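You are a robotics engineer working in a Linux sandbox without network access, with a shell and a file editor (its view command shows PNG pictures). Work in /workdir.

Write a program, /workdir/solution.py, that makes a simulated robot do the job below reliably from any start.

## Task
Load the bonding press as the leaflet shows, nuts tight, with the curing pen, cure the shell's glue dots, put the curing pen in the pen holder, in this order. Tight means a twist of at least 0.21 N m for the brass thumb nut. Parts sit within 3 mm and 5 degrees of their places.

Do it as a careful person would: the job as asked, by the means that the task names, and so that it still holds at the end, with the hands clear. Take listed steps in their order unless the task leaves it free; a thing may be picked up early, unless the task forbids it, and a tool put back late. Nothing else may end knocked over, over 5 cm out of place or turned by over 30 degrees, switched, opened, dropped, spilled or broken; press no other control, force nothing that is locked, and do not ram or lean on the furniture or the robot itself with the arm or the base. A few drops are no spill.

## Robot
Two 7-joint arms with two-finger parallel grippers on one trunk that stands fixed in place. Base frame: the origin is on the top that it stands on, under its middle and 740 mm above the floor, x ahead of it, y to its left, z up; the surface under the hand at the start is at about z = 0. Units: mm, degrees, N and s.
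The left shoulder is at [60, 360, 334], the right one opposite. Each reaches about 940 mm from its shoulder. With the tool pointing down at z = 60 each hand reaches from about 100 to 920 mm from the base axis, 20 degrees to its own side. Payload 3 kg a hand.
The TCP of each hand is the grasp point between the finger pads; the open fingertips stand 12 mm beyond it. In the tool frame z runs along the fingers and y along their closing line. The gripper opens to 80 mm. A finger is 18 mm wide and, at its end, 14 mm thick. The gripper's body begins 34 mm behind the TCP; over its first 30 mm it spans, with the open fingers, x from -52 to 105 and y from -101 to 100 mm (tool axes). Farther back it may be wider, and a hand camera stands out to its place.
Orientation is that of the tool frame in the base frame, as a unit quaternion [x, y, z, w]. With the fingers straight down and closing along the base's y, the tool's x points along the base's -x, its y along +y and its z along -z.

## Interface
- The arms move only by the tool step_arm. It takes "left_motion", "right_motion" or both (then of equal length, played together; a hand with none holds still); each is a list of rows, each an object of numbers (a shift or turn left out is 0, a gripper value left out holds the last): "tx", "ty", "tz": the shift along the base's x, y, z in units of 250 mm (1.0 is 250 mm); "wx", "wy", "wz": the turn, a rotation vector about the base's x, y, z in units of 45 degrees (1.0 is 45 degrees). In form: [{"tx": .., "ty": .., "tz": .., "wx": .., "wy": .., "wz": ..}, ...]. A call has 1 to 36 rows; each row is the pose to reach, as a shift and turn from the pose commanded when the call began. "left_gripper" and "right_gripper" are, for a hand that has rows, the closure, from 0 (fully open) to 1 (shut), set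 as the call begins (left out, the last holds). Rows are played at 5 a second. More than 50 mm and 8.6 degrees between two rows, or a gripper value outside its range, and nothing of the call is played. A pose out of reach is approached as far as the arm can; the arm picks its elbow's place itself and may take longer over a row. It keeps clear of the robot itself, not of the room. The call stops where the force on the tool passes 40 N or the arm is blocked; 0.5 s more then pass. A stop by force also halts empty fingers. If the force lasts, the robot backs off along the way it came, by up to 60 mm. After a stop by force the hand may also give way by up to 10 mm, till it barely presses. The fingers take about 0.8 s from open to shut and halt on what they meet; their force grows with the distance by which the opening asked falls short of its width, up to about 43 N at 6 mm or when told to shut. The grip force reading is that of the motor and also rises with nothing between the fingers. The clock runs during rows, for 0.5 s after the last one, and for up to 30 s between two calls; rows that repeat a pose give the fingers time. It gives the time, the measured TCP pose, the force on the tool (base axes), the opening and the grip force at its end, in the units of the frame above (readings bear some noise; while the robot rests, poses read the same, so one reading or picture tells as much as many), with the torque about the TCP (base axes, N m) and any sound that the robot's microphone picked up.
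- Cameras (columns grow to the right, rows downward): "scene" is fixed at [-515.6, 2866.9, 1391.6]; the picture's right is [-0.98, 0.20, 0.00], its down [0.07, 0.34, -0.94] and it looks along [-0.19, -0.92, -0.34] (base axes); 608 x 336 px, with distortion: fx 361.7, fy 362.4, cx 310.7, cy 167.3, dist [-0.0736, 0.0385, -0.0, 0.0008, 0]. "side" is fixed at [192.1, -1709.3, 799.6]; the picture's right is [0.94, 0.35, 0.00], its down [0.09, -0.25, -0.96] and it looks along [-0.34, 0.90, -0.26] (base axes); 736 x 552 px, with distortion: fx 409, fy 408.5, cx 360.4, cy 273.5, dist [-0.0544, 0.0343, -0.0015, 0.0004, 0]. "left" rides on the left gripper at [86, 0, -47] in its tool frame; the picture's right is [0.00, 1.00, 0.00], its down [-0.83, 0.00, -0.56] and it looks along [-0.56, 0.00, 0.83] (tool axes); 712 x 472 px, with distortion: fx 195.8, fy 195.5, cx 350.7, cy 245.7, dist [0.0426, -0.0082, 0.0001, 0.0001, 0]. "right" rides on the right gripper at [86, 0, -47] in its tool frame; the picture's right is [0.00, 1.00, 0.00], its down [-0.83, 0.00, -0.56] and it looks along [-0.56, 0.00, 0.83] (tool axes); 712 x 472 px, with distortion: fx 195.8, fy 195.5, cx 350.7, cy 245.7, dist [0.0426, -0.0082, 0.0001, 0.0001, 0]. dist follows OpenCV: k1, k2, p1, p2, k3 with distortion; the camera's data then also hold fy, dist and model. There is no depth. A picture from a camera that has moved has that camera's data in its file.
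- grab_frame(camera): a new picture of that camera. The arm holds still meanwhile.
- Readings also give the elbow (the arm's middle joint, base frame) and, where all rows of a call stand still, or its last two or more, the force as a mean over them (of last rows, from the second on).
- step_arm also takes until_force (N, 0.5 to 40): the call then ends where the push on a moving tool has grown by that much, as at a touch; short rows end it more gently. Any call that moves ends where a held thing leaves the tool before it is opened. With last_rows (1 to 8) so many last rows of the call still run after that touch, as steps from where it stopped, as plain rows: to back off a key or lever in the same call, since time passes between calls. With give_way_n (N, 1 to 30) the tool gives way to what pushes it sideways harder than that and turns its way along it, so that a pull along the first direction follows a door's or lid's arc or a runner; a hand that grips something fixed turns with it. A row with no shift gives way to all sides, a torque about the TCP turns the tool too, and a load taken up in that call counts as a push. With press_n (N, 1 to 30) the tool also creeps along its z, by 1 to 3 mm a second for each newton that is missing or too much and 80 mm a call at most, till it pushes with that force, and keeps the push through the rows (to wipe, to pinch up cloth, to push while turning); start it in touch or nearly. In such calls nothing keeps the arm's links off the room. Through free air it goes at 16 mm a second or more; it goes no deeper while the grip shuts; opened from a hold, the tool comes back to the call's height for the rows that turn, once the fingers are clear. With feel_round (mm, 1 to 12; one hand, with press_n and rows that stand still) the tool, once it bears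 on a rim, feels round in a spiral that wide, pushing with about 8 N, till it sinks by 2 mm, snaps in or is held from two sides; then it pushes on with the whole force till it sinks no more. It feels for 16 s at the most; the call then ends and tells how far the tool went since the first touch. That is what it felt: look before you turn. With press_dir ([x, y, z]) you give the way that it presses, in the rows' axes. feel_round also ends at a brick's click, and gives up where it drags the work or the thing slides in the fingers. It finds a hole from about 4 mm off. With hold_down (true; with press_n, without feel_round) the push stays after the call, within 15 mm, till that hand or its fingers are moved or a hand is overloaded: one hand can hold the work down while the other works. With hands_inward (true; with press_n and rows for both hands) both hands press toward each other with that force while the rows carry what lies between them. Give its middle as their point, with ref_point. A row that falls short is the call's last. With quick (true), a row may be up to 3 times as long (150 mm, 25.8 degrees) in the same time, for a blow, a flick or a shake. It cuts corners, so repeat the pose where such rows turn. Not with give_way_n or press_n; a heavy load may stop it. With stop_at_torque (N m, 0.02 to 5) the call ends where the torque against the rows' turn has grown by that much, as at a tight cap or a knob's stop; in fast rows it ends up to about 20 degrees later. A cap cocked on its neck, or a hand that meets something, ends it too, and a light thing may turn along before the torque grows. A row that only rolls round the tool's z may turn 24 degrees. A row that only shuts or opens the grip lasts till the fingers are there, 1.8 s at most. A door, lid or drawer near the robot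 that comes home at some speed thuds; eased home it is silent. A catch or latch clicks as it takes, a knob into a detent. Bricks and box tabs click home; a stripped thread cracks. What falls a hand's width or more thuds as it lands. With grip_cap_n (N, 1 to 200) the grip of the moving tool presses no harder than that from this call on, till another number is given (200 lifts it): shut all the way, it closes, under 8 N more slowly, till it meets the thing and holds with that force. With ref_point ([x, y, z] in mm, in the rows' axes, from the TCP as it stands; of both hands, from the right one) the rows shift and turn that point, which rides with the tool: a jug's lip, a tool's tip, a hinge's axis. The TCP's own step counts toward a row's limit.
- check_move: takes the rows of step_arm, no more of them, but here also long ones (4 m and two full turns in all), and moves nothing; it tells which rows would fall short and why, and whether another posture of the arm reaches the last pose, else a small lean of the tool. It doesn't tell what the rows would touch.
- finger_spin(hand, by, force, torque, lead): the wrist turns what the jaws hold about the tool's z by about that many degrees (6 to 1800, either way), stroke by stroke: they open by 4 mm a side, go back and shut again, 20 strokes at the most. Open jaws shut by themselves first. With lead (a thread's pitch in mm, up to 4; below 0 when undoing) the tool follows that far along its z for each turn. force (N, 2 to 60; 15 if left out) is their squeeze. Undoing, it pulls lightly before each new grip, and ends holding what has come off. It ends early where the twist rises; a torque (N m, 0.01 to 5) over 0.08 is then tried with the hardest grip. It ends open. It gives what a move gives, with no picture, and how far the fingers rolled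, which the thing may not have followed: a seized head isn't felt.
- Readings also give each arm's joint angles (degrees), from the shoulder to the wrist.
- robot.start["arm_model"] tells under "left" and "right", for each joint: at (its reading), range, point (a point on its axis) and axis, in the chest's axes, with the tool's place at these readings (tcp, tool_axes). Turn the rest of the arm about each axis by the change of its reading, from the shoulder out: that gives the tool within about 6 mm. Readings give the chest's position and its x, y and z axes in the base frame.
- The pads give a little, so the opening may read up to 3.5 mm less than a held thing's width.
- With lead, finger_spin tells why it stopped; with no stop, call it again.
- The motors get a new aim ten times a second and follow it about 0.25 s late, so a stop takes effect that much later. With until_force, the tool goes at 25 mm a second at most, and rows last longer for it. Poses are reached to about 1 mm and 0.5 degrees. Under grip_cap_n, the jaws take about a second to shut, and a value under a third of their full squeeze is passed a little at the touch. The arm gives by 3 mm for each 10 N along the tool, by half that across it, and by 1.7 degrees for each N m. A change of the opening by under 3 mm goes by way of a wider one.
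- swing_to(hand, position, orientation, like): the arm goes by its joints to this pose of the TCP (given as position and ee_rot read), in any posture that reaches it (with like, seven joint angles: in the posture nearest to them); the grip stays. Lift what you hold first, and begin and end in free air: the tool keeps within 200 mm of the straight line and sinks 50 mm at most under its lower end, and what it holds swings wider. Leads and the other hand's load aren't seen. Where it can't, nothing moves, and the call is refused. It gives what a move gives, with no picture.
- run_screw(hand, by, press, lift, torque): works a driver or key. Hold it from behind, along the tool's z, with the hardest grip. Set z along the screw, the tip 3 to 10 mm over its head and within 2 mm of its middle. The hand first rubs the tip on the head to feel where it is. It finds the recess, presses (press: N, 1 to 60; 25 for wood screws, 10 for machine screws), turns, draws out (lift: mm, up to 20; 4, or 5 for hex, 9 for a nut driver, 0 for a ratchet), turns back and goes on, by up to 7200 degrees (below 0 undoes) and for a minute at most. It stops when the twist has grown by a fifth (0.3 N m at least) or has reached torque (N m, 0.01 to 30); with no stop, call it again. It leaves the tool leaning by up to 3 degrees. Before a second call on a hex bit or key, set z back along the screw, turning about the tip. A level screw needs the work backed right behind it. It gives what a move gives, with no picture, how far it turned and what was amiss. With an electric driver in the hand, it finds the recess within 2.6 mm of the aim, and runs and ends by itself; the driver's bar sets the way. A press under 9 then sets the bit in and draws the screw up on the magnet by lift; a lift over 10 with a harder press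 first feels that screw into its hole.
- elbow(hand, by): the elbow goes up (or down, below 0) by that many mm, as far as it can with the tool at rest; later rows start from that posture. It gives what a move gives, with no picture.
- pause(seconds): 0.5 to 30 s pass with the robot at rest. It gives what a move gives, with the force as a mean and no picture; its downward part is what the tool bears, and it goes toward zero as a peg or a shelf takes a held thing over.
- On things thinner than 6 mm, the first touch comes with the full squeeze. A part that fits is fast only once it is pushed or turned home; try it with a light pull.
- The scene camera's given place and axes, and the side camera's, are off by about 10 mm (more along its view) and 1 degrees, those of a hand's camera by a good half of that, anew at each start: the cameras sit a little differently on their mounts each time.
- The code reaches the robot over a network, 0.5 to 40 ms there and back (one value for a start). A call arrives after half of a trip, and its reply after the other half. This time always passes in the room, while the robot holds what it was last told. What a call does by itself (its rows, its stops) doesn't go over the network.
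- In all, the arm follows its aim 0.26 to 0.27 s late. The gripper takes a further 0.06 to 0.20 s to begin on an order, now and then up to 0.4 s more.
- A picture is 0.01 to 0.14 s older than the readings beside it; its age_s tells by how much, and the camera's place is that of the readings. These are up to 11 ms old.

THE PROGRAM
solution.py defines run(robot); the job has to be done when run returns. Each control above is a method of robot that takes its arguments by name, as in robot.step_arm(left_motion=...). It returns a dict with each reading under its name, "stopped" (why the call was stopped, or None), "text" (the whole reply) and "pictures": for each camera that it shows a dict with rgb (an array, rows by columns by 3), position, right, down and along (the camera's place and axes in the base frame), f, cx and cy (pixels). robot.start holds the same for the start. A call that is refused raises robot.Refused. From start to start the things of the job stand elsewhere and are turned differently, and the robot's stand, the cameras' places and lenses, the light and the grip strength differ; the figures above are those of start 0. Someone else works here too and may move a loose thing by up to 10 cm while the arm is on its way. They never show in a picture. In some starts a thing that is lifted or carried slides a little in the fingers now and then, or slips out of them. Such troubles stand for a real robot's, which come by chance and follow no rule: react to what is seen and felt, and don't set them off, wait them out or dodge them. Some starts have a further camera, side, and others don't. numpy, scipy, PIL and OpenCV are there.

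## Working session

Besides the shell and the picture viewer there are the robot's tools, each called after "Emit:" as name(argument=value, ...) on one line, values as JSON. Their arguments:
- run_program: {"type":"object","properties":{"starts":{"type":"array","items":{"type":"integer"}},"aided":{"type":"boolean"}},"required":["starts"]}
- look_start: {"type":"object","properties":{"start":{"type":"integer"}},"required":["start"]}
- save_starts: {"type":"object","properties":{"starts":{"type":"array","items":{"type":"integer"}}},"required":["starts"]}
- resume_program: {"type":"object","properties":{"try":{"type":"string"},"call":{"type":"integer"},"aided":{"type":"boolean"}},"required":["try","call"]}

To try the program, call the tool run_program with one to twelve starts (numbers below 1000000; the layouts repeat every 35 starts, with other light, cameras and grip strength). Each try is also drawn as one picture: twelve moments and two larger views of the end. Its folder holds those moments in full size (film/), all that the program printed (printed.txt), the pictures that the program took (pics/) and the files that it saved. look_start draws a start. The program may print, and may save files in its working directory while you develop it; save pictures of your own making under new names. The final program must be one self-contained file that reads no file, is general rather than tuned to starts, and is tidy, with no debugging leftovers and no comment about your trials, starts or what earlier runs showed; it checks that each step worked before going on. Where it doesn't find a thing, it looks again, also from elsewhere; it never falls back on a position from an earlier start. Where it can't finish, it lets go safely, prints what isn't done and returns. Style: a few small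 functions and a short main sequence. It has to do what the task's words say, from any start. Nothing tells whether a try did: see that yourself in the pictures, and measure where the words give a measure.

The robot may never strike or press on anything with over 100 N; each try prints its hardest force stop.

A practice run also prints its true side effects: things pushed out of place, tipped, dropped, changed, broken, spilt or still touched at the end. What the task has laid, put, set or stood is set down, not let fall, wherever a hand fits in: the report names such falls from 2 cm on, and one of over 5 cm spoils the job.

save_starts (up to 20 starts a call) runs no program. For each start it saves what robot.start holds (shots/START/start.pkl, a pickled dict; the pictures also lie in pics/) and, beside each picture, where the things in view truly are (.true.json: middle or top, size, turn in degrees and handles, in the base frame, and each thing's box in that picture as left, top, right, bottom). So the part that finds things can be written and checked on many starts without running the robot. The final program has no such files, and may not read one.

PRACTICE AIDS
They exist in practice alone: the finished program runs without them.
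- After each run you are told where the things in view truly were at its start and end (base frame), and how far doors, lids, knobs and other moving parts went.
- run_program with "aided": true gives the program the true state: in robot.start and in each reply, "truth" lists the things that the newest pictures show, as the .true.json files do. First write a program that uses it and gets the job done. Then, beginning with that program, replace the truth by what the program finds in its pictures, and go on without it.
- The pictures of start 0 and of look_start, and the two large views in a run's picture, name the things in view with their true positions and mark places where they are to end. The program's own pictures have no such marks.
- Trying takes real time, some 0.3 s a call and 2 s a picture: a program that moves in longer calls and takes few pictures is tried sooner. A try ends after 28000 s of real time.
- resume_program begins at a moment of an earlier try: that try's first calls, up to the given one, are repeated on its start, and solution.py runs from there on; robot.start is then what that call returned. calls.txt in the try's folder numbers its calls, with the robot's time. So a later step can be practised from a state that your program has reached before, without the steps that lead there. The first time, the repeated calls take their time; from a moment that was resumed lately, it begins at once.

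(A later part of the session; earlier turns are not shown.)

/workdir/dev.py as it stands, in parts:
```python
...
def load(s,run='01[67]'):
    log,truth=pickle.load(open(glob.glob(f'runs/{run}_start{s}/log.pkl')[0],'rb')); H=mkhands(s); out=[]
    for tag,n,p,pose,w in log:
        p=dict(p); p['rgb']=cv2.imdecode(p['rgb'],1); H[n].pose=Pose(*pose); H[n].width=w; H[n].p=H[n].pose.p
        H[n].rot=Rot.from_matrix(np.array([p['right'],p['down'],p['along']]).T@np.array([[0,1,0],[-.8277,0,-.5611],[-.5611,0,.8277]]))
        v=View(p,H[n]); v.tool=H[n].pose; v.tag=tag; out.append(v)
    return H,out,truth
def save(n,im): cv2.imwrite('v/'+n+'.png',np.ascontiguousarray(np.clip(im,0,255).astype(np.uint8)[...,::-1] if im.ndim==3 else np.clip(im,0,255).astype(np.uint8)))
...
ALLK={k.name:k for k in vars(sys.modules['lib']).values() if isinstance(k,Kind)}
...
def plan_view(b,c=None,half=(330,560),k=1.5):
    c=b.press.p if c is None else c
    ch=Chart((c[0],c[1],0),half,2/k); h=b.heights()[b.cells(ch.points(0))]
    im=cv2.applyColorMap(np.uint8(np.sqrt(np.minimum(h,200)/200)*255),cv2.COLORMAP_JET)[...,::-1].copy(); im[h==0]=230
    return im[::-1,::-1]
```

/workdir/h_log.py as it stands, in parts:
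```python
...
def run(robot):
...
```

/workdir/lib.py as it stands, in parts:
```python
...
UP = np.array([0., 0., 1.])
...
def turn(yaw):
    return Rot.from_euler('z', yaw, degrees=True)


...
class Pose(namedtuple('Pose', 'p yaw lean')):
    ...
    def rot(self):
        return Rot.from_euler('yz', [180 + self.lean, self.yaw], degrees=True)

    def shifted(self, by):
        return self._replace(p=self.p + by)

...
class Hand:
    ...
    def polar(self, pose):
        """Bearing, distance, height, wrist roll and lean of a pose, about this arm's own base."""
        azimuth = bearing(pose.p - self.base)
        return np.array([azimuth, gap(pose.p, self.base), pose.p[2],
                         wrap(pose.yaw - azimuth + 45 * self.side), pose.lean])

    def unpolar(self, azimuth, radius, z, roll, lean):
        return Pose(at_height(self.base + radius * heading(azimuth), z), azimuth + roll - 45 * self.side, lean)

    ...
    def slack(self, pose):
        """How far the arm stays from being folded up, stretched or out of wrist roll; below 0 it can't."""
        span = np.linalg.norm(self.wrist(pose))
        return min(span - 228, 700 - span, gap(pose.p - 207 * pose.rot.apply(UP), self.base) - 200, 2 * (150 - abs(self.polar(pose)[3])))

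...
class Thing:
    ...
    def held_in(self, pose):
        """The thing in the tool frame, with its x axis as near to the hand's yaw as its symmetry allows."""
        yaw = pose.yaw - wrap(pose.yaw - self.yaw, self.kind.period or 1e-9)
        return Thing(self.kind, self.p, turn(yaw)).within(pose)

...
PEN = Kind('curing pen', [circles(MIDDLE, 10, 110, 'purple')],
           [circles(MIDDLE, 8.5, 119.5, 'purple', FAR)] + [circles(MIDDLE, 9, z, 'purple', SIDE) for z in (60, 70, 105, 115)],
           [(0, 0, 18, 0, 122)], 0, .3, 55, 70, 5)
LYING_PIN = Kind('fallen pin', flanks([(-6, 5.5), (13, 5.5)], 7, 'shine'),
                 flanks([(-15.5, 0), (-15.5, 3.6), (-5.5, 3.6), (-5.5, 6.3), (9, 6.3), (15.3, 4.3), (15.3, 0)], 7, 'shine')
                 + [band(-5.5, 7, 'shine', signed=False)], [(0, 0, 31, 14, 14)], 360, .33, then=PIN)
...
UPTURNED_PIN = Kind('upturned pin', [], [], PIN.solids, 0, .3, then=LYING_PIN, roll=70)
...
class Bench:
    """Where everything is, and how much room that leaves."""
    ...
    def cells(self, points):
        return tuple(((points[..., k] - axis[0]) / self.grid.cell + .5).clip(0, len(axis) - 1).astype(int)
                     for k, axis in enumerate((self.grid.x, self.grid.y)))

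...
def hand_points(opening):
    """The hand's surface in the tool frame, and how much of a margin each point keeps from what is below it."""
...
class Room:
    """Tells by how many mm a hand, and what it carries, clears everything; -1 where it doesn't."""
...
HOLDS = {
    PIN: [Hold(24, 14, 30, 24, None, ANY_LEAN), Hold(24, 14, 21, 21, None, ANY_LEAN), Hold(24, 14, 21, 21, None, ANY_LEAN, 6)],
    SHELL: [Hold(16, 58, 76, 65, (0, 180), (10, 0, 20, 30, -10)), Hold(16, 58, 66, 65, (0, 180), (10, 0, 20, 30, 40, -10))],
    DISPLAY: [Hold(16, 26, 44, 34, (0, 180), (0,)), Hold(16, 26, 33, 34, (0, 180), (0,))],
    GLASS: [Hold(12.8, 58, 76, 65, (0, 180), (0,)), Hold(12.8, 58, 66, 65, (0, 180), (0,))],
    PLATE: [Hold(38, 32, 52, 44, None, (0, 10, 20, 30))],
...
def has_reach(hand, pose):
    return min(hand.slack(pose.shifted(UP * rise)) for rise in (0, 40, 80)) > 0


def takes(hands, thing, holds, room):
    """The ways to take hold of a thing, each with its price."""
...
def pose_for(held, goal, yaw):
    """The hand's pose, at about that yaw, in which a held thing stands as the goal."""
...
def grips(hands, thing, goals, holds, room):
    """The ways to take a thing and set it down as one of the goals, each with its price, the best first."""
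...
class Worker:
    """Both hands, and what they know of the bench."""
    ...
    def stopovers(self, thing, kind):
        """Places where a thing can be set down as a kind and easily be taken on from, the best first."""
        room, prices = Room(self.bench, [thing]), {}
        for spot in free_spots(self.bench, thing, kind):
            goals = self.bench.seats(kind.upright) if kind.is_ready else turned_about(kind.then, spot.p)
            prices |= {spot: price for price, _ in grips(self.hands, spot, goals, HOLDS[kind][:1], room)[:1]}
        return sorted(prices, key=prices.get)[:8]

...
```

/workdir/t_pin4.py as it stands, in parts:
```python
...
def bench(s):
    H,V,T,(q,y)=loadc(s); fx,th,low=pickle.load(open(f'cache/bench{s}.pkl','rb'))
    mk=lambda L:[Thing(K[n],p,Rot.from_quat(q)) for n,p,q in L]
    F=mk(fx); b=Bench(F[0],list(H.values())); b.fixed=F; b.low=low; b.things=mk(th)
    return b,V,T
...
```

```bash
cd /workdir && cat src/p6*.py; echo ------; cat src/h_log.py 2>/dev/null || cat h_log.py; echo -----; cat src/h_flip.py 2>/dev/null || cat h_flip.py; echo ----; cat dev.py; cat lg; cat ed.py; cat mk.py
```

```text
# ---------------------------------------------------------------- the job

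def place(worker, hand, seat):
    """Sets a held thing into its place and looks whether it sits there. A flat part that is a little off is pushed home."""
    worker.set_down(hand, seat)
    if sits_in(measure_at(seat, [hand.look()]), seat):
        return
    for _ in range(4):
        thing = replace(measure_at(seat, worker.views_of(seat.p, 170, (0, 60, -60))), placed=True)
        if sits_in(thing, seat):
            return
        shift = at_height(seat.p - thing.p, 0) + heading(bearing(seat.p - thing.p))
        if not (seat.kind.period and thing.score > seat.kind.sure / 2 and worker.slide(thing, shift)):
            break
    worker.find_again(seat)
    raise Trouble(f'the {seat.kind.name} does not sit in its place')


def load(worker, kind):
    while seats := worker.bench.seats(kind):
        grip = worker.pick_for(seats)
        place(worker, grip.hand, grip.goal)


def spin(worker, hand, nut, by, **limit):
    """Turns the nut that is between the fingers, lets go and sees how far down it is. Tells what stopped it, if anything."""
    hand.call(hand.robot.finger_spin, hand=hand.name, by=min(by, 1260), lead=PITCH, force=SPIN_GRIP, **limit)
    stopped = hand.stopped or ''
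    worker.let_go(hand, hand.width)
    hand.unwind()
    places = [at_height(nut.p, z) for z in (NUT_SEAT, 102, STUD_START)]
    p, _, score = best_fit(NUT.edges, places, [nut.rot], [hand.look()], RISE, 1.)
    if score < NUT.sure / 2:
        p, _, score = best_fit(NUT.edges, places, [nut.rot], worker.views_of(nut.p, 130, (0, 70), STANCES[::-1]), RISE, 1.)
    if score < NUT.sure / 2:
        worker.find_again(nut)
        raise Trouble('a thumb nut is not on its stud')
    nut.p = p
    return stopped


def grip_nut(worker, nut):
    """Takes hold of a nut on its stud."""
    grip = worker.choose(nut, [nut], HOLDS[NUT])
    if not grip:
        raise GiveUp('no hand can get at a thumb nut')
    worker.fly(grip.hand, grip.take.shifted(40 * UP), grip.hold.wide)
    if not worker.close_on(grip.hand, grip.take.at_height(max(grip.take.p[2], NUT_SEAT + 15.5)), grip.hold):
        raise Trouble('the fingers did not get hold of a thumb nut')
    return grip.hand


def is_tight(worker, nut):
    """Turns a nut on slowly with the hardest grip, and tells whether it stands up to the twist."""
    hand = grip_nut(worker, nut)
    hand.step([{}] * 3)
    borne = hand.reply[hand.name + '_torque'][2]
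    hand.step(hand.rows([hand.pose._replace(yaw=hand.pose.yaw - 2.5 * k) for k in range(1, 29)]), stop_at_torque=max(TWIST - borne, .1))
    tight = 'torque' in (hand.stopped or '')
    worker.let_go(hand, HOLDS[NUT][0].narrow)
    return tight


def start_nuts(worker):
    while seats := worker.bench.seats(NUT):
        grip = worker.pick_for(seats)
        worker.carry(grip.hand, grip.goal)
        worker.bench.things.append(grip.goal)
        spin(worker, grip.hand, grip.goal, 1080)


def tighten_nuts(worker):
    """Runs both nuts down to just above the plate, so that it stays level, and then tightens them in turn."""
    start_nuts(worker)
    first, second = worker.bench.placed(NUT)
    for nut in second, first:
        for _ in range(3):
            if nut.p[2] < NUT_SEAT + .6 or spin(worker, grip_nut(worker, nut), nut, (nut.p[2] - NUT_SEAT) / PITCH * 360):
                break
    for _ in range(5):
        for nut in first, second:
            spin(worker, grip_nut(worker, nut), nut, 720, torque=TWIST)
        if is_tight(worker, first) and is_tight(worker, second):
            break
    else:
        raise GiveUp('a thumb nut does not get tight')
    if max(first.p[2], second.p[2]) > NUT_SEAT + 4:
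        raise GiveUp('a thumb nut is stuck above the plate')


def is_pale(worker, dot):
    """Tells whether a glue dot, seen through its ring in the plate, looks less red than at the first look."""
    p = worker.bench.press.point([*dot, SHELL_RIM])
    if not (before := worker.amber[dot]):
        if not (views := worker.views_of(p, 125, (0,), STRAIGHT_DOWN)):
            raise Trouble('a glue dot is not in sight')
        worker.amber[dot] = views[0]
        return False
    points = Chart(p, (2.5, 2.5), .25).points(0)
    colours = [view.sample(np.float32(view.rgb), points).mean((0, 1)) for view in (before, worker.look_from(before.hand, before.pose))]
    globals()['PALE'] = np.log(colours[1] / colours[0]) @ [-1, .5, .5], colours
    return np.log(colours[1] / colours[0]) @ [-1, .5, .5] > .02


def shine_on(worker, hand, spot):
    """Holds the pen's tip over a glue dot."""
    worker.bring_over(hand, spot)
    worker.check_hold(hand)
    pose = pose_for(hand.held, spot, hand.pose.yaw)
    hand.follow([pose], speed=8, until_force=4)
    hand.settle(pose)
    hand.call(worker.robot.pause, seconds=4.5)
    hand.follow([pose.shifted(35 * UP)], speed=15)


def cure(worker):
    """Cures the dots that are still amber and puts the pen back, till all of them are pale."""
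    for _ in range(4):
        load(worker, PEN)
        for dot in list(worker.amber):
            if is_pale(worker, dot):
                del worker.amber[dot]
        if not worker.amber:
            return
        spots = [Thing(PEN, worker.bench.press.point([*dot, NUT_SEAT + 10]), turn(0)) for dot in worker.amber]
        spots.sort(key=lambda spot: -abs(spot.p[1]) + spot.p[0])  # the one next to an arm's base decides the grip
        hand = worker.pick_for(spots[:1]).hand
        for spot in spots:
            shine_on(worker, hand, spot)
        place(worker, hand, worker.bench.seats(PEN)[0])
    raise GiveUp('a glue dot still looks amber')


STEPS = [('finding the press and the parts', Worker.get_bearings),
         *((f'loading the {kind.name}' + 's' * (kind is PIN), load, kind) for kind in (PIN, SHELL, DISPLAY, GLASS, PLATE)),
         ('tightening the nuts', tighten_nuts),
         ('curing the glue dots and putting the pen back', cure)]


def retry(worker, step, *arguments):
    for _ in range(10):
        try:
            worker.recover()
            return step(worker, *arguments)
        except Trouble as trouble:
            print('Trying again:', trouble)
    raise GiveUp('it kept going wrong')


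def run(robot):
    worker = Worker(robot)
    for number, (_, *step) in enumerate(STEPS):
        try:
            retry(worker, *step)
        except GiveUp as reason:
            print(f'Stopped, since {reason}. Not done:', ', '.join(name for name, *_ in STEPS[number:]))
            break
    worker.finish()
------
# ---- development log
import re, time, pickle, traceback
np.set_printoptions(precision=1, suppress=True, linewidth=200)
LOG = open('log.txt', 'w'); DEPTH = [0]; TRUTH = []; PICS = []; T0 = time.time(); CLOCK = [0]; AIDED = [0]
TN = {'locating pin': 'locating pin', 'shell': 'grey cover shell', 'display': 'green display', 'glass': 'cover glass',
      'pressure plate': 'black pressure plate', 'thumb nut': 'brass thumb nut', 'curing pen': 'curing pen', 'fallen pin': 'locating pin', 'fallen pen': 'curing pen'}
def say(*a): print(f'{CLOCK[0]:5.0f} ' + ' ' * DEPTH[0] + ' '.join(map(str, a)), file=LOG, flush=True)
def brief(x):
    if isinstance(x, Pose): return f'({x.p[0]:.1f},{x.p[1]:.1f},{x.p[2]:.1f} y{wrap(x.yaw):.0f} l{x.lean:.0f})'
    if isinstance(x, Thing): return f'<{x.kind.name.split()[-1]} {x.p}' + (f' y{x.yaw:.1f}' if x.kind.period else '') + (f' t{x.tilt:.1f}' if x.tilt > .3 else '') + (f' s{x.score:.2f} m{x.mark:.2f}>' if x.score else '>')
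    if isinstance(x, Grip): return f'[{x.hand.name[0]} w{x.hold.wide} {brief(x.take)}->{brief(x.put)}]'
    if isinstance(x, (Hand, Kind)): return x.name
    if isinstance(x, (Worker, Bench, Room, Chart, Hold)): return ''
    if isinstance(x, View): return f'#{x.number}'
    if isinstance(x, (float, np.floating)): return f'{x:.2f}'
    if isinstance(x, Rot): return ''
    if isinstance(x, np.ndarray): return str(x)
    if isinstance(x, (list, tuple)): return '[' + ' '.join(brief(y) for y in x[:1 if x and isinstance(x[0], Thing) and not x[0].score else 6]) + ']'
    return str(x)
def truth_of(kind, p):
    ts = [t for t in TRUTH if t['name'] == TN.get(kind.upright.name)]
    if not ts: return ''
    t = min(ts, key=lambda t: np.linalg.norm(np.array(t['centre']) - p))
    return f"TRUE{t['centre']} y{t['yaw']} t{t['tilt']} z{t['foot_top_z']}"
def traced(owner, name, after=None):
    f = getattr(owner, name) if owner else globals()[name]
    def g(*a, **k):
        say(name, *filter(None, map(brief, a))); DEPTH[0] += 1
        try: r = f(*a, **k)
        except (Trouble, GiveUp) as e: say('!!', name, e); raise
        finally: DEPTH[0] -= 1
        note = after(r, *a) if after else ''
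        if r is not None or note: say(' ->', brief(r) if r is not None else '', note)
        return r
    setattr(owner, name, g) if owner else globals().__setitem__(name, g)
_look = Hand.look
def look(h):
    r = h.robot.grab_frame(camera=h.name); v = View(r['pictures'][h.name], h); v.number = len(PICS); TRUTH[:] = r.get('truth', [])
    p = dict(v.picture); p['rgb'] = cv2.imencode('.png', p['rgb'])[1]
    PICS.append((h.name, p, tuple(h.pose), h.rot.as_quat(), h.width, list(TRUTH), (h.held.kind.name, h.held.p, h.held.rot.as_quat()) if h.held else None))
    return v
Hand.look = look
_read = Hand.read
def read(h, reply):
    _read(h, reply); CLOCK[0] = reply['clock']
    if 'fingers rolled' in reply: say('SPUN', brief(h.pose), 'rolled', reply['fingers rolled'], 'strokes', reply.get('strokes'), reply[h.name + '_joint angles'], reply[h.name + '_torque'], reply.get('sound', ''))
    for l in reply['text'].split('\n'):
        if re.match('sound|heard|microphone', l): say('SOUND', l[:100])
    far = [l[:200] for l in reply['text'].split('\n') if 'out of reach' in l]
    if h.stopped or far: say('STOP', h.name[0], brief(h.pose), 'F', reply[h.name + '_wrist_force'], re.sub(r'stopped in row |\(\w+ hand\)|the force on the tool changed.*|; the comm.*', '', h.stopped or '')[:120], *far, reply[h.name + '_joint angles'] if far else '')
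Hand.read = read
def mid(h): return h.p + h.rot.apply(h.held.point([0, 0, max(s[4] for s in h.held.kind.solids) / 2]))
traced(Worker, 'recheck', lambda r, w, t, v: brief(t) + truth_of(t.kind, t.p))
traced(Worker, 'take', lambda r, w, g: f'width {g.hand.width}')
traced(Worker, 'check_hold', lambda r, w, h: f'#{len(PICS)-1} w{h.width} held {h.held.p} centre {mid(h)} ' + truth_of(h.held.kind, h.p))
traced(Worker, 'lower', lambda r, w, h, *a: brief(h.pose) + f" F{h.reply[h.name + '_wrist_force']}")
traced(Worker, 'get_bearings', lambda r, w: '\n'.join(map(brief, w.bench.fixed[:1] + w.bench.fixed[5:] + w.bench.things)) + str([h.mount for h in w.hands]) + str(calibrate.info))
for n in ('choose', 'bring_out', 'move_aside', 'slide', 'find_near', 'survey', 'put_back'): traced(Worker, n)
traced(Bench, 'search')
traced(None, 'measure_at', lambda r, g, v: f'off {r.p - g.p} ' + truth_of(g.kind, g.p))
traced(None, 'spin', lambda r, w, h, g, *a: brief(g) + truth_of(g.kind, g.p) + f' j7 {h.joints[6]}')
PALE = 0, ''
traced(None, 'is_pale', lambda r, *a: f'{PALE[0]:.3f} {PALE[1]}')
for n in ('load', 'cure', 'is_tight'): traced(None, n)
STEPS = [(n, globals().get(f.__name__) or getattr(Worker, f.__name__), *a) for n, f, *a in STEPS]
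_W = Worker.__init__
def W(w, robot): _W(w, robot); globals()['WORKER'] = w
Worker.__init__ = W
_run = run
def run(robot):
    AIDED[0] = 'truth' in robot.start
    import cProfile, pstats
    prof = cProfile.Profile()
    try: prof.runcall(_run, robot)
    except Exception: say(traceback.format_exc()); print(traceback.format_exc()[-600:])
    if AIDED[0] and 'probe' in globals():
        try: probe(WORKER)
        except Exception: say(traceback.format_exc())
    pstats.Stats(prof, stream=open('prof.txt', 'w')).sort_stats('cumtime').print_stats(45)
    say('END', round(time.time() - T0))
    pickle.dump((PICS, {h.name: (h.mount, h.white) for h in WORKER.hands}), open('pics.pkl', 'wb'))
-----

SHOTS = []
def true_of(w, kind, p):
    ts = [t for t in TRUTH if t['name'] == TN[kind.upright.name]]
    return min(ts, key=lambda t: gap(t['centre'], p))
def shoot(w, thing, label):
    vs = w.views_of(thing.p, 270, (0, 60, -60)); t = true_of(w, thing.kind, thing.p); c = at_height(t['centre'], 0)
    thing.p = c if thing.kind.upright in (PIN, NUT) or 'end' not in thing.kind.name else thing.p
    say('SHOT', label, brief(thing), t['centre'], t['yaw'], t['tilt'], t['foot_top_z'])
    cs = w.views_of(c, 150, (40, -40)); os = w.views_of(c, 110, (40, -40), ((0, .6), (10, .25), (0, 1.), (25, -.2)))
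    f = lambda t: (t.kind.name, t.p, t.rot.as_quat(), t.score, t.placed)
    SHOTS.append((label, t, [v.number for v in vs], [v.number for v in cs], [v.number for v in os], [f(x) for x in w.bench.fixed], [f(x) for x in w.bench.things if x is not thing], cv2.imencode('.png', np.uint8(w.bench.low))[1]))
    pickle.dump(SHOTS, open('shots.pkl', 'wb'))
    return t
def roll(w, thing, kind, label, flip=0):
    new = Thing(kind, thing.p, turn(thing.yaw + flip)); w.bench.things.remove(thing); w.bench.things.append(new)
    for _ in range(3):
        if w.move_aside(new, kind.then, HOLDS[kind]): break
        if not w.move_aside(new, kind, all_holds(kind)): raise Trouble('no roll')
        new = w.bench.things[-1]
    else: raise Trouble('no roll')
    out = w.bench.things[-1]
    if label: shoot(w, out, label)
    return out
def flips(w):
    Worker.find_again = Worker.recheck = lambda *a: None
    STAND = Kind('stand', [], [], LYING_PIN.solids, 360, then=UPTURNED_PIN, roll=77)
    HOLDS[STAND] = [Hold(16.2, 14, 30, 24, (0,), (50, 52), 5)]; SPARE_HOLDS[STAND] = SPARE_HOLDS[LYING_PIN]
    def near(kind): return min(w.bench.loose(kind), key=lambda t: gap(t.p, (400, 0)) + 1000 * (t.kind is not kind))
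    def pin():
        t = near(PIN); shoot(w, t, 'PIN'); t = roll(w, t, UPTURNED_PIN, 'LYING_PIN'); t = roll(w, t, STAND, 'UPTURNED_PIN'); roll(w, t, UPTURNED_PIN, 'LYING_PIN')
    def nut():
        t = near(NUT); shoot(w, t, 'NUT'); t = roll(w, t, UPTURNED_NUT, 'NUT_ON_RIM')
        if true_of(w, NUT, t.p)['tilt'] < 135: t = roll(w, t, NUT_ON_RIM, 'UPTURNED_NUT')
        t = roll(w, t, UPTURNED_NUT, 'NUT_ON_RIM')
        if true_of(w, NUT, t.p)['tilt'] > 45: roll(w, t, NUT_ON_RIM, 'NUT')
    def flat(kind, up):
        t = near(kind)
        for label in 'UPTURNED', 'AGAIN':
            t = roll(w, t, up, 'END' if label == 'UPTURNED' else None); t = roll(w, t, up.then, label + '_' + kind.name.upper())
    for f, *a in (pin,), (nut,), (flat, DISPLAY, UPTURNED_DISPLAY), (flat, SHELL, UPTURNED_SHELL):
        try: f(*a)
        except (Trouble, GiveUp) as e:
            print('flip failed', f.__name__, e)
            for h in w.hands:
                if h.held: h.follow([h.pose.at_height(0)], speed=5, until_force=3); w.let_go(h, 70)
STEPS[1:] = [('flips', flips)]
----
import pickle,glob,time,sys,os
from lib import *
np.set_printoptions(precision=2,suppress=True,linewidth=160)
def mkhands(s=0):
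    class Rb: pass
    rb=Rb(); rb.start=pickle.load(open(f'shots/{s%35}/start.pkl','rb'))
    return {n:Hand(rb,n) for n in ('left','right')}
def load(s,run='01[67]'):
    log,truth=pickle.load(open(glob.glob(f'runs/{run}_start{s}/log.pkl')[0],'rb')); H=mkhands(s); out=[]
    for tag,n,p,pose,w in log:
        p=dict(p); p['rgb']=cv2.imdecode(p['rgb'],1); H[n].pose=Pose(*pose); H[n].width=w; H[n].p=H[n].pose.p
        H[n].rot=Rot.from_matrix(np.array([p['right'],p['down'],p['along']]).T@np.array([[0,1,0],[-.8277,0,-.5611],[-.5611,0,.8277]]))
        v=View(p,H[n]); v.tool=H[n].pose; v.tag=tag; out.append(v)
    return H,out,truth
def save(n,im): cv2.imwrite('v/'+n+'.png',np.ascontiguousarray(np.clip(im,0,255).astype(np.uint8)[...,::-1] if im.ndim==3 else np.clip(im,0,255).astype(np.uint8)))
def ortho(v,c,z,hx,hy,res,im=None):
    a,b=np.meshgrid(np.arange(-hx,hx+1e-6,res),np.arange(-hy,hy+1e-6,res),indexing='ij')
    uv=v.pixels(np.stack([c[0]+a,c[1]+b,z+0*a],-1)).astype(np.float32)
    return cv2.remap(v.rgb if im is None else im,uv[...,0],uv[...,1],cv2.INTER_CUBIC)
def tile(ims,n):
    ims=list(ims)
    while len(ims)%n: ims.append(ims[0]*0)
    return np.vstack([np.hstack(ims[i:i+n]) for i in range(0,len(ims),n)])
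STARTS=[0,1,2,3,4,5,6,7,8,9,10,11,12,13,33]

def loadc(s):
    H,V,T=load(s); q,y,c=pickle.load(open('cal.pkl','rb'))[s]
    for n in H: H[n].mount,H[n].white=c[n]
    return H,V,T,(q,y)
def tof(T,v): 
    ts=[t for t in T if t['name']==v.tag]; return min(ts,key=lambda t:gap(t['centre'],v.tool.p))
STARTS.remove(12)

def runpics(run):
    d=glob.glob(f'runs/{run}*')[0] if not os.path.isdir(f'runs/{run}') else f'runs/{run}'
    P,cal=pickle.load(open(d+'/pics.pkl','rb')); s=int(d.split('start')[1]); H=mkhands(0); out=[]
    for n in H: H[n].mount,H[n].white=cal[n]
    for n,p,pose,q,w,T,held in P:
        p=dict(p); p['rgb']=cv2.imdecode(p['rgb'],1); h=H[n]; h.pose=Pose(*pose); h.p=h.pose.p; h.rot=Rot.from_quat(q); h.width=w
        v=View(p,h); v.tool=h.pose; v.T=T; v.held=held; v.trot=h.rot; v.number=len(out); out.append(v)
    return H,out
def zoom(v,p,half=40,k=4):
    u=v.pixels(np.array(p,float)).round().astype(int)
    im=cv2.copyMakeBorder(v.rgb,half,half,half,half,cv2.BORDER_CONSTANT); u=np.clip(u,0,[v.rgb.shape[1]-1,v.rgb.shape[0]-1])
    return cv2.resize(im[u[1]:u[1]+2*half,u[0]:u[0]+2*half],None,fx=k,fy=k,interpolation=cv2.INTER_CUBIC)

KINDS={k.name:k for k in (PIN,SHELL,DISPLAY,GLASS,PLATE,NUT,PEN)}
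TN = {'locating pin': 'locating pin', 'shell': 'grey cover shell', 'display': 'green display', 'glass': 'cover glass',
      'pressure plate': 'black pressure plate', 'thumb nut': 'brass thumb nut', 'curing pen': 'curing pen'}
def true_near(v,kind,p):
    ts=[t for t in v.T if t['name']==TN[kind.name]]
    return min(ts,key=lambda t:np.linalg.norm(np.array(t['centre'])-p)) if ts else None

ALLK={k.name:k for k in vars(sys.modules['lib']).values() if isinstance(k,Kind)}
def loadstate(run):
    S=pickle.load(open(f'states/{run}.pkl','rb'))
    class Rb: pass
    rb=Rb(); rb.start=S['start']; w=Worker(rb); mk=lambda f:Thing(ALLK[f[0]],f[1],Rot.from_quat(f[2]),f[3],placed=f[4])
    b=w.bench=Bench(mk(S['fixed'][0]),w.hands); b.fixed=[mk(f) for f in S['fixed']]; b.things=[mk(f) for f in S['things']]; b.low=np.float32(cv2.imdecode(S['low'],0)); b.pen_home=mk(S['pen'])
    for h in w.hands:
        h.pose=h.unpolar(60*h.side,560,380,45*h.side,0); h.p=h.pose.p; h.rot=h.pose.rot; h.parked=True
    return w
def plan_view(b,c=None,half=(330,560),k=1.5):
    c=b.press.p if c is None else c
    ch=Chart((c[0],c[1],0),half,2/k); h=b.heights()[b.cells(ch.points(0))]
    im=cv2.applyColorMap(np.uint8(np.sqrt(np.minimum(h,200)/200)*255),cv2.COLORMAP_JET)[...,::-1].copy(); im[h==0]=230
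    return im[::-1,::-1]
#!/bin/bash
# lg run [from-pattern] [width]
grep -v "^ *[0-9]* *search\|check_hold \(left\|right\)$\| take \[\| recheck <\| measure_at <\| lower \(left\|right\)\|STATE\| measure_nut " runs/$1*/log.txt | sed -n "/${2:-.}/,\$p" | sed 's/locating //; s/: it sank and bears again.*/ sank/' | cut -c1-${3:-170}
def sub(f,*pairs):
    import glob
    f=glob.glob(f'/workdir/src/{f}*')[0] if len(f)==2 else f
    s=open(f).read()
    for a,b in pairs:
        assert a in s,(f,a); s=s.replace(a,b)
    open(f,'w').write(s)
import sys,glob
# mk.py [harness]  -> lib.py (all parts) and solution.py (parts + harness)
text='\n\n'.join(open(f).read() for f in sorted(glob.glob('src/p*.py')))
open('lib.py','w').write(text)
for h in sys.argv[1:]: text+='\n\n'+open(h).read()
open('solution.py','w').write(text)
```

```bash
cd /workdir && ./lg 040_start46 SHOT 200 | grep -v "^ *[0-9]* *-> \[\]" | head -90; ls runs/040_start46
```

```text
  134 SHOT PIN <pin [356. 107.   0.] s0.95 m0.89> [356.0, 107.0, 16.0] 109.0 0 [0.0, 31.0]
  149 move_aside <pin [356. 107.   0.]> fallen pin []
  149  choose <pin [356. 107.   0.]> [<pin [420.  -60.1   0. ] y180.0>] []
  149  -> False 
  149 move_aside <pin [356. 107.   0.]> upturned pin [     ]
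  149  choose <pin [356. 107.   0.]> [<pin [430.  -40.1   0. ]>] [     ]
  149   -> [l w30 (356.0,107.0,24.0 y-120 l10)->(430.0,-40.1,24.0 y-30 l10)] 
  194   ->  width 13.2
  199    ->  #28 w13.2 held [-4.   0.  23.4] centre [430.1 -40.   46.2] TRUE[356.0, 107.0, 16.0] y109.0 t0 z[0.0, 31.0]
  205   STOP l (430.0,-40.7,23.7 y-30 l9) F [-0.8, 0.5, -0.3] 5 :  
  205   -> True (430.0,-40.7,23.7 y-30 l9) F[-0.8, 0.5, -0.3]
  208  -> True 
  208 move_aside <pin [430.  -40.1   0. ]> fallen pin []
  208  choose <pin [430.  -40.1   0. ]> [<pin [420.  -60.1   0. ] y180.0>] []
  208  -> False 
  208 move_aside <pin [430.  -40.1   0. ]> upturned pin [     ]
  208  choose <pin [430.  -40.1   0. ]> [<pin [430.  -40.1   0. ]>] [     ]
  208   -> [l w30 (426.5,-46.1,20.0 y-120 l45)->(373.5,93.9,20.0 y-60 l45)] 
  251   ->  width 13.1
  254    ->  #28 w13.1 held [-9.5  0.  19.8] centre [370.4 100.1  44.1] TRUE[356.0, 107.0, 16.0] y109.0 t0 z[0.0, 31.0]
  261   STOP l (373.2,93.5,20.8 y-60 l45) F [-0.1, 0.5, 0.1] 5 :  
  261   -> True (373.2,93.5,20.8 y-60 l45) F[-0.1, 0.5, 0.1]
  264  -> True 
  264 move_aside <pin [370.   99.9   0. ]> fallen pin []
  264  choose <pin [370.   99.9   0. ]> [<pin [420.  -60.1   0. ] y180.0>] []
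  264  -> False 
  264 move_aside <pin [370.   99.9   0. ]> upturned pin [     ]
  264  choose <pin [370.   99.9   0. ]> [<pin [430.  -40.1   0. ]>] [     ]
  264   -> [l w30 (373.5,93.9,20.0 y-60 l45)->(373.5,93.9,20.0 y-60 l45)] 
  304   ->  width 13.0
  306    ->  #28 w13.0 held [-9.1  0.  19.1] centre [369.9 100.3  45.7] TRUE[356.0, 107.0, 16.0] y109.0 t0 z[0.0, 31.0]
  312   STOP l (374.3,93.4,19.8 y-59 l45) F [-0.1, 0.2, 0.5] 6 :  
  312   -> True (374.3,93.4,19.8 y-59 l45) F[-0.1, 0.2, 0.5]
  316  -> True 
  338 SHOT NUT <nut [ 260. -231.    0.] s0.75 m0.77> [260.0, -231.0, 7.0] 136.0 0 [0.0, 14.0]
  352 move_aside <nut [ 260. -231.    0.]> nut on its rim []
  352  choose <nut [ 260. -231.    0.]> [<rim [420.  -50.1   0. ] y180.0>] []
  352  -> False 
  352 move_aside <nut [ 260. -231.    0.]> upturned nut [   ]
  352  choose <nut [ 260. -231.    0.]> [<nut [370.   -0.1   0. ]>] [   ]
  367   -> [l w46 (260.0,-231.0,16.0 y-120 l0)->(370.0,-0.1,16.0 y-150 l-0)] 
  391   ->  width 26.6
  394    ->  #35 w26.6 held [-0.6  0.  15.5] centre [370.   -1.2  36.5] TRUE[260.0, -231.0, 7.0] y136.0 t0 z[0.0, 14.0]
  400   STOP l (370.8,-0.3,15.7 y-150 l-0) F [0.3, -0.9, 0.1] 5 :  
  400   -> True (370.8,-0.3,15.7 y-150 l-0) F[0.3, -0.9, 0.1]
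  404  -> True 
  404 move_aside <nut [370.   -0.1   0. ]> nut on its rim []
  404  choose <nut [370.   -0.1   0. ]> [<rim [420.  -50.1   0. ] y180.0>] []
  404  -> False 
  404 move_aside <nut [370.   -0.1   0. ]> upturned nut [   ]
  404  choose <nut [370.   -0.1   0. ]> [<nut [430.   39.9   0. ]>] [   ]
  404   -> [l w46 (370.0,-0.1,16.0 y-150 l0)->(430.0,39.9,16.0 y-30 l-0)] 
  425   ->  width 26.6
  430    ->  #35 w26.6 held [-0.2  0.  16.2] centre [429.9  39.3  37. ] TRUE[260.0, -231.0, 7.0] y136.0 t0 z[0.0, 14.0]
  436   STOP l (430.7,40.3,16.2 y-30 l0) F [-0.4, -0.5, 0.5] 5 :  
  436   -> True (430.7,40.3,16.2 y-30 l0) F[-0.4, -0.5, 0.5]
  439  -> True 
  439 move_aside <nut [430.   39.9   0. ]> nut on its rim []
  439  choose <nut [430.   39.9   0. ]> [<rim [420.  -50.1   0. ] y180.0>] []
  439  -> False 
  439 move_aside <nut [430.   39.9   0. ]> upturned nut [   ]
  439  choose <nut [430.   39.9   0. ]> [<nut [430.   39.9   0. ]>] [   ]
  439   -> [l w46 (430.0,39.9,16.0 y-30 l0)->(430.0,39.9,16.0 y-30 l-0)] 
  460   ->  width 26.6
  462    ->  #35 w26.6 held [ 1.2  0.  16. ] centre [430.8  40.1  35.9] TRUE[260.0, -231.0, 7.0] y136.0 t0 z[0.0, 14.0]
  468   STOP l (430.3,38.8,16.1 y-30 l-0) F [-0.3, -0.4, 0.3] 5 :  
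  468   -> True (430.3,38.8,16.1 y-30 l-0) F[-0.3, -0.4, 0.3]
  471  -> True 
  471 move_aside <display [342.7 343.9   0. ] y72.0> display on its end []
  471  choose <display [342.7 343.9   0. ] y72.0> [<end [400.  -60.1   0. ] y-90.0>] []
  471   -> [l w42 (349.9,365.8,16.2 y72 l50)->(400.0,-48.4,55.0 y-90 l-40)] 
  488   ->  width 25.2
  496    ->  #35 w25.2 held [ 2.  0. 28.] centre [400.5 -59.2  61.8] TRUE[342.0, 344.0, 5.0] y-108.0 t0 z[0.0, 9.0]
  502   STOP l (400.4,-48.5,54.7 y-90 l-40) F [0.4, 0.2, 0.2] 5 :  
  502   -> True (400.4,-48.5,54.7 y-90 l-40) F[0.4, 0.2, 0.2]
  505  -> True 
  516 SHOT END <end [400.  -60.1   0. ] y-90.0> [401.0, -60.0, 32.0] -7.0 90 [0.0, 64.0]
  531 move_aside <end [400.  -60.1   0. ] y-90.0> display []
  531  choose <end [400.  -60.1   0. ] y-90.0> [<display [520.  359.9   0. ] y135.0>] []
  531   -> [l w42 (400.0,-70.1,54.0 y-90 l60)->(505.6,374.4,21.9 y-45 l-22)] 
  548   ->  width 25.2
  553    ->  #42 w25.2 held [-41.6   0.   36.4] centre [519.7 359.1  42.4] TRUE[401.0, -60.0, 32.0] y-7.0 t90 z[0.0, 64.0]
  560   STOP l (505.7,375.0,21.6 y-45 l-22) F [-0.1, -0.1, -0.3] 6 :  
  560   -> True (505.7,375.0,21.6 y-45 l-22) F[-0.1, -0.1, -0.3]
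  563  -> True 
  577 SHOT UPTURNED_DISPLAY <display [520. 361.   0.] y135.0> [520.0, 361.0, 5.0] -45.0 180 [0.0, 9.0]
  597 move_aside <display [520. 361.   0.] y135.0> display on its end []
  597  choose <display [520. 361.   0.] y135.0> [<end [400.  -60.1   0. ] y-90.0>] []
  597  -> False 
  597 move_aside <display [520. 361.   0.] y135.0> upturned display [     ]
calls.txt
film
film.png
log.txt
pics
pics.pkl
printed.txt
prof.txt
shots.pkl
solution.py
```

```bash
cd /workdir && python mk.py h_log.py && cat > t_shot.py <<'E'
from dev import *
def shotstate(run,k):
    S=pickle.load(open(glob.glob(f'runs/{run}*/shots.pkl')[0],'rb'))[k]
    s=int(run.split('start')[1])
    class Rb: pass
    rb=Rb(); rb.start=pickle.load(open(f'shots/{s%35}/start.pkl','rb')); w=Worker(rb)
    mk=lambda f:Thing(ALLK[f[0]],f[1],Rot.from_quat(f[2]),f[3],placed=f[4])
    b=w.bench=Bench(mk(S[5][0]),w.hands); b.fixed=[mk(f) for f in S[5]]; b.things=[mk(f) for f in S[6]]; b.low=np.float32(cv2.imdecode(S[7],0))
    b.pen_home=[t for t in b.things if t.kind is PEN][0]
    for h in w.hands:
        h.pose=h.unpolar(60*h.side,560,380,45*h.side,0); h.p=h.pose.p; h.rot=h.pose.rot; h.parked=True
    return w,S
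E
python -u - <<'E'
from t_shot import *
w,S=shotstate('040_start46',0)
print(S[0],S[1])
t=Thing(UPTURNED_PIN,np.array([430,-40.,0]),turn(0)); w.bench.things.append(t)
room=Room(w.bench,[t])
T=list(takes(w.hands,t,HOLDS[UPTURNED_PIN],room)); print(len(T))
st=w.stopovers(t,LYING_PIN); print([(s.p,round(s.yaw)) for s in st])
G=grips(w.hands,t,st,HOLDS[UPTURNED_PIN],room); print(len(G))
for p,g in G[:10]: print(round(p),g.hand.name,g.take,g.put)
p,h,hold,take=T[0]; held=t.held_in(take)
for yaw in [0]:
    pose=pose_for(held,st[0],yaw); print(pose,room(pose.shifted(2*UP),24),has_reach(h,pose))
E
```

```text
PIN {'name': 'locating pin', 'centre': [356.0, 107.0, 16.0], 'size': [14.0, 14.0, 31.0], 'yaw': 109.0, 'tilt': 0, 'foot_top_z': [0.0, 31.0]}
42
[(array([420.  ,  59.94,   0.  ]), 180), (array([420.  , -60.06,   0.  ]), 180), (array([380.  ,  -0.06,   0.  ]), 45), (array([370.  , 109.94,   0.  ]), 90), (array([370.  , 109.94,   0.  ]), -45), (array([420.  ,  59.94,   0.  ]), 135), (array([380.  ,  -0.06,   0.  ]), -45), (array([420.  ,  59.94,   0.  ]), -135)]
0
Pose(p=array([421.83,  59.94,  20.  ]), yaw=np.float64(-180.0), lean=np.float64(-20.000000000000004)) -1 True
```

```bash
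cd /workdir && python -u - <<'E'
from t_shot import *
w,S=shotstate('040_start46',0)
t=Thing(UPTURNED_PIN,np.array([430,-40.,0]),turn(0)); w.bench.things.append(t)
room=Room(w.bench,[t])
T=list(takes(w.hands,t,HOLDS[UPTURNED_PIN],room)); 
st=w.stopovers(t,LYING_PIN)
p,h,hold,take=T[0]; held=t.held_in(take)
for s in st:
    pose=pose_for(held,s,0).shifted(2*UP); pts,wt=hand_points(24); P=pose.p+pts@pose.rot.as_matrix().T
    bad=P[:,2]<=room.maps[0][room.cells(P)]
    print(pose,bad.sum(),pts[bad][:2],P[bad][:2],room.maps[0][room.cells(P)][bad][:2],[round(hh.slack(pose)) for hh in w.hands],[round(hh.polar(pose)[3]) for hh in w.hands])
save('a',plan_view(w.bench,(330,0),(330,600),1.5))
E
```

```text
Pose(p=array([421.83,  59.94,  22.  ]), yaw=np.float64(-180.0), lean=np.float64(-20.000000000000004)) 178 [[ 87.14 -19.   -69.  ]
 [ 87.14 -19.   -58.  ]] [[527.32  78.94  57.03]
 [523.56  78.94  46.69]] [60. 48.] [109, 129] [-95, 86]
Pose(p=array([421.83, -60.06,  22.  ]), yaw=np.float64(-180.0), lean=np.float64(-20.000000000000004)) 166 [[ 87.14 -19.   -58.  ]
 [ 87.14 -19.   -41.5 ]] [[523.56 -41.06  46.69]
 [517.92 -41.06  31.19]] [48. 36.] [129, 109] [-86, 95]
Pose(p=array([378.7 ,  -1.36,  22.  ]), yaw=np.float64(45.0), lean=np.float64(-20.000000000000004)) 12 [[104.29  19.   -80.  ]
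 [104.29  19.   -74.5 ]] [[276.63 -76.56  61.5 ]
 [277.96 -75.23  56.34]] [64. 64.] [23, 130] [139, -48]
Pose(p=array([370.  , 108.11,  22.  ]), yaw=np.float64(90.0), lean=np.float64(-20.000000000000004)) 22 [[  0.   101.   -40.  ]
 [  5.5   95.06 -35.  ]] [[269.    94.42  59.58]
 [274.94  90.97  53.  ]] [64. 64.] [-48, 214] [174, -11]
Pose(p=array([368.7 , 111.24,  22.  ]), yaw=np.float64(-45.00000000000003), lean=np.float64(-20.000000000000004)) 11 [[  16.5 -101.   -50. ]
 [  16.5 -101.   -45. ]] [[274.23  62.88  63.34]
 [275.44  61.67  58.64]] [64. 64.] [56, 6] [39, -147]
Pose(p=array([421.3 ,  58.64,  22.  ]), yaw=np.float64(135.0), lean=np.float64(-20.000000000000004)) 10 [[104.29 -19.   -52.5 ]
 [104.29 -19.   -36.  ]] [[516.72  -9.91  35.66]
 [512.73  -5.92  20.16]] [36. 24.] [20, 218] [-140, 41]
Pose(p=array([378.7 ,   1.24,  22.  ]), yaw=np.float64(-45.00000000000003), lean=np.float64(-20.000000000000004)) 9 [[104.29 -19.   -80.  ]
 [104.29 -19.   -74.5 ]] [[276.63  76.44  61.5 ]
 [277.96  75.11  56.34]] [64. 64.] [130, 23] [48, -139]
Pose(p=array([421.3 ,  61.24,  22.  ]), yaw=np.float64(-135.00000000000003), lean=np.float64(-20.000000000000004)) 18 [[ 98.57  19.   -36.  ]
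 [104.29  13.57 -36.  ]] [[508.94 122.01  22.11]
 [508.89 129.64  20.16]] [24. 24.] [180, 39] [-50, 131]
```

```bash
cd /workdir && for s in 46 47 48 49; do echo "== $s"; ./lg 040_start$s . 210 | grep -v "^ *[0-9]* *-> \[\]\|choose\|-> False\|-> True\|move_aside" | sed -n '/DISPLAY\|SHOT END/,$p' | tail -22; cat runs/040_start$s/printed.txt | tail -5 | cut -c1-300; done
```

```text
== 46
  516 SHOT END <end [400.  -60.1   0. ] y-90.0> [401.0, -60.0, 32.0] -7.0 90 [0.0, 64.0]
  531   -> [l w42 (400.0,-70.1,54.0 y-90 l60)->(505.6,374.4,21.9 y-45 l-22)] 
  548   ->  width 25.2
  553    ->  #42 w25.2 held [-41.6   0.   36.4] centre [519.7 359.1  42.4] TRUE[401.0, -60.0, 32.0] y-7.0 t90 z[0.0, 64.0]
  560   STOP l (505.7,375.0,21.6 y-45 l-22) F [-0.1, -0.1, -0.3] 6 :  
  577 SHOT UPTURNED_DISPLAY <display [520. 361.   0.] y135.0> [520.0, 361.0, 5.0] -45.0 180 [0.0, 9.0]
  597   -> [l w44 (520.0,361.0,16.0 y-45 l0)->(520.0,359.9,16.0 y-90 l-0)] 
  608   ->  width 24.9
  611    ->  #49 w24.9 held [ 0.2  0.  15.8] centre [519.6 359.5  34.7] TRUE[520.0, 361.0, 5.0] y-45.0 t180 z[0.0, 9.0]
  617   STOP l (519.8,359.6,15.7 y-90 l0) F [0.3, 0.4, 1.3] 5 :  
  620   -> [l w44 (520.0,359.9,16.0 y-90 l0)->(520.0,359.9,16.0 y-90 l-0)] 
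  630   ->  width 25.0
  632    ->  #49 w25.0 held [-0.   0.  16.3] centre [520.6 359.   34.1] TRUE[520.0, 361.0, 5.0] y-45.0 t180 z[0.0, 9.0]
  638   STOP l (520.0,360.2,16.2 y-90 l-0) F [0.5, -0.7, 0.3] 5 :  
  642   -> [l w44 (520.0,359.9,16.0 y-90 l0)->(520.0,359.9,16.0 y-90 l-0)] 
  659   ->  width 25.2
  661    ->  #49 w25.2 held [-0.1  0.  16.1] centre [518.8 359.9  34.8] TRUE[520.0, 361.0, 5.0] y-45.0 t180 z[0.0, 9.0]
  668   STOP l (520.3,360.0,16.1 y-90 l-0) F [-0.1, 0.3, -0.4] 6 :  
  671   -> [l w76 (358.6,-171.3,16.2 y154 l40)->(400.0,-60.4,90.0 y-90 l-50)] 
  687   STOP l (358.0,-170.9,34.7 y154 l40) F [0.6, 0.5, -0.9] 3 : the arm was blocked (forearm on something outside) 
  690   !! take the fingers did not get hold of the upturned shell
  702 END 800
flip failed pin no roll
flip failed nut no roll
flip failed flat no roll
flip failed flat the fingers did not get hold of the upturned shell
== 47
  771 SHOT END <end [300.  -14.7   0. ] y-135.0> [299.0, -15.0, 32.0] -50.0 90 [0.0, 64.0]
  799   -> [r w42 (292.9,-21.8,54.0 y-135 l60)->(314.4,-29.1,21.9 y135 l-22)] 
  822   ->  width 25.1
  827    ->  #91 w25.1 held [-41.4   0.   35.3] centre [299.5 -14.7  44.1] TRUE[299.0, -15.0, 32.0] y-50.0 t90 z[0.0, 64.0]
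  834   STOP r (314.3,-28.5,21.7 y135 l-22) F [-0.7, 0.6, 0.7] 5 :  
  849 SHOT UPTURNED_DISPLAY <display [300. -15.   0.] y135.0> [300.0, -15.0, 5.0] -45.0 180 [0.0, 9.0]
  872   -> [l w44 (300.0,-15.0,16.0 y135 l0)->(520.0,455.3,16.0 y-90 l-0)] 
  890   STOP l (299.5,-15.4,21.1 y135 l0) F [-0.5, 0.0, 1.1] 5 :  
  892   !! take the fingers did not get hold of the upturned display
  907 END 963
flip failed flat the fingers did not get hold of the upturned display
flip failed flat no roll
== 48
    return func(*args, **kw)
  File "solution.py", line 1606, in run
    retry(worker, *step)
    ~~~~~^^^^^^^^^^^^^^^
  File "solution.py", line 1596, in retry
    return step(worker, *arguments)
  File "solution.py", line 1737, in flips
    try: f(*a)
         ~^^^^
  File "solution.py", line 1735, in flat
    t = roll(w, t, up, 'END' if label == 'UPTURNED' else None); t = roll(w, t, up.then, label + '_' + kind.name.upper())
  File "solution.py", line 1718, in roll
    if label: shoot(w, out, label)
              ~~~~~^^^^^^^^^^^^^^^
  File "solution.py", line 1702, in shoot
    vs = w.views_of(thing.p, 270, (0, 60, -60)); t = true_of(w, thing.kind, thing.p); c = at_height(t['centre'], 0)
                                                     ~~~~~~~^^^^^^^^^^^^^^^^^^^^^^^^
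  File "solution.py", line 1700, in true_of
    return min(ts, key=lambda t: gap(t['centre'], p))
ValueError: min() iterable argument is empty

  788 END 841
                                                     ~~~~~~~^^^^^^^^^^^^^^^^^^^^^^^^
  File "solution.py", line 1700, in true_of
    return min(ts, key=lambda t: gap(t['centre'], p))
ValueError: min() iterable argument is empty

== 49
  File "solution.py", line 1606, in run
    retry(worker, *step)
    ~~~~~^^^^^^^^^^^^^^^
  File "solution.py", line 1596, in retry
    return step(worker, *arguments)
  File "solution.py", line 1737, in flips
    try: f(*a)
         ~^^^^
  File "solution.py", line 1735, in flat
    t = roll(w, t, up, 'END' if label == 'UPTURNED' else None); t = roll(w, t, up.then, label + '_' + kind.name.upper())
                                                                    ~~~~^^^^^^^^^^^^^^^^^^^^^^^^^^^^^^^^^^^^^^^^^^^^^^^^
  File "solution.py", line 1718, in roll
    if label: shoot(w, out, label)
              ~~~~~^^^^^^^^^^^^^^^
  File "solution.py", line 1702, in shoot
    vs = w.views_of(thing.p, 270, (0, 60, -60)); t = true_of(w, thing.kind, thing.p); c = at_height(t['centre'], 0)
                                                     ~~~~~~~^^^^^^^^^^^^^^^^^^^^^^^^
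  File "solution.py", line 1700, in true_of
    return min(ts, key=lambda t: gap(t['centre'], p))
ValueError: min() iterable argument is empty

  898 END 936
                                                     ~~~~~~~^^^^^^^^^^^^^^^^^^^^^^^^
  File "solution.py", line 1700, in true_of
    return min(ts, key=lambda t: gap(t['centre'], p))
ValueError: min() iterable argument is empty
```

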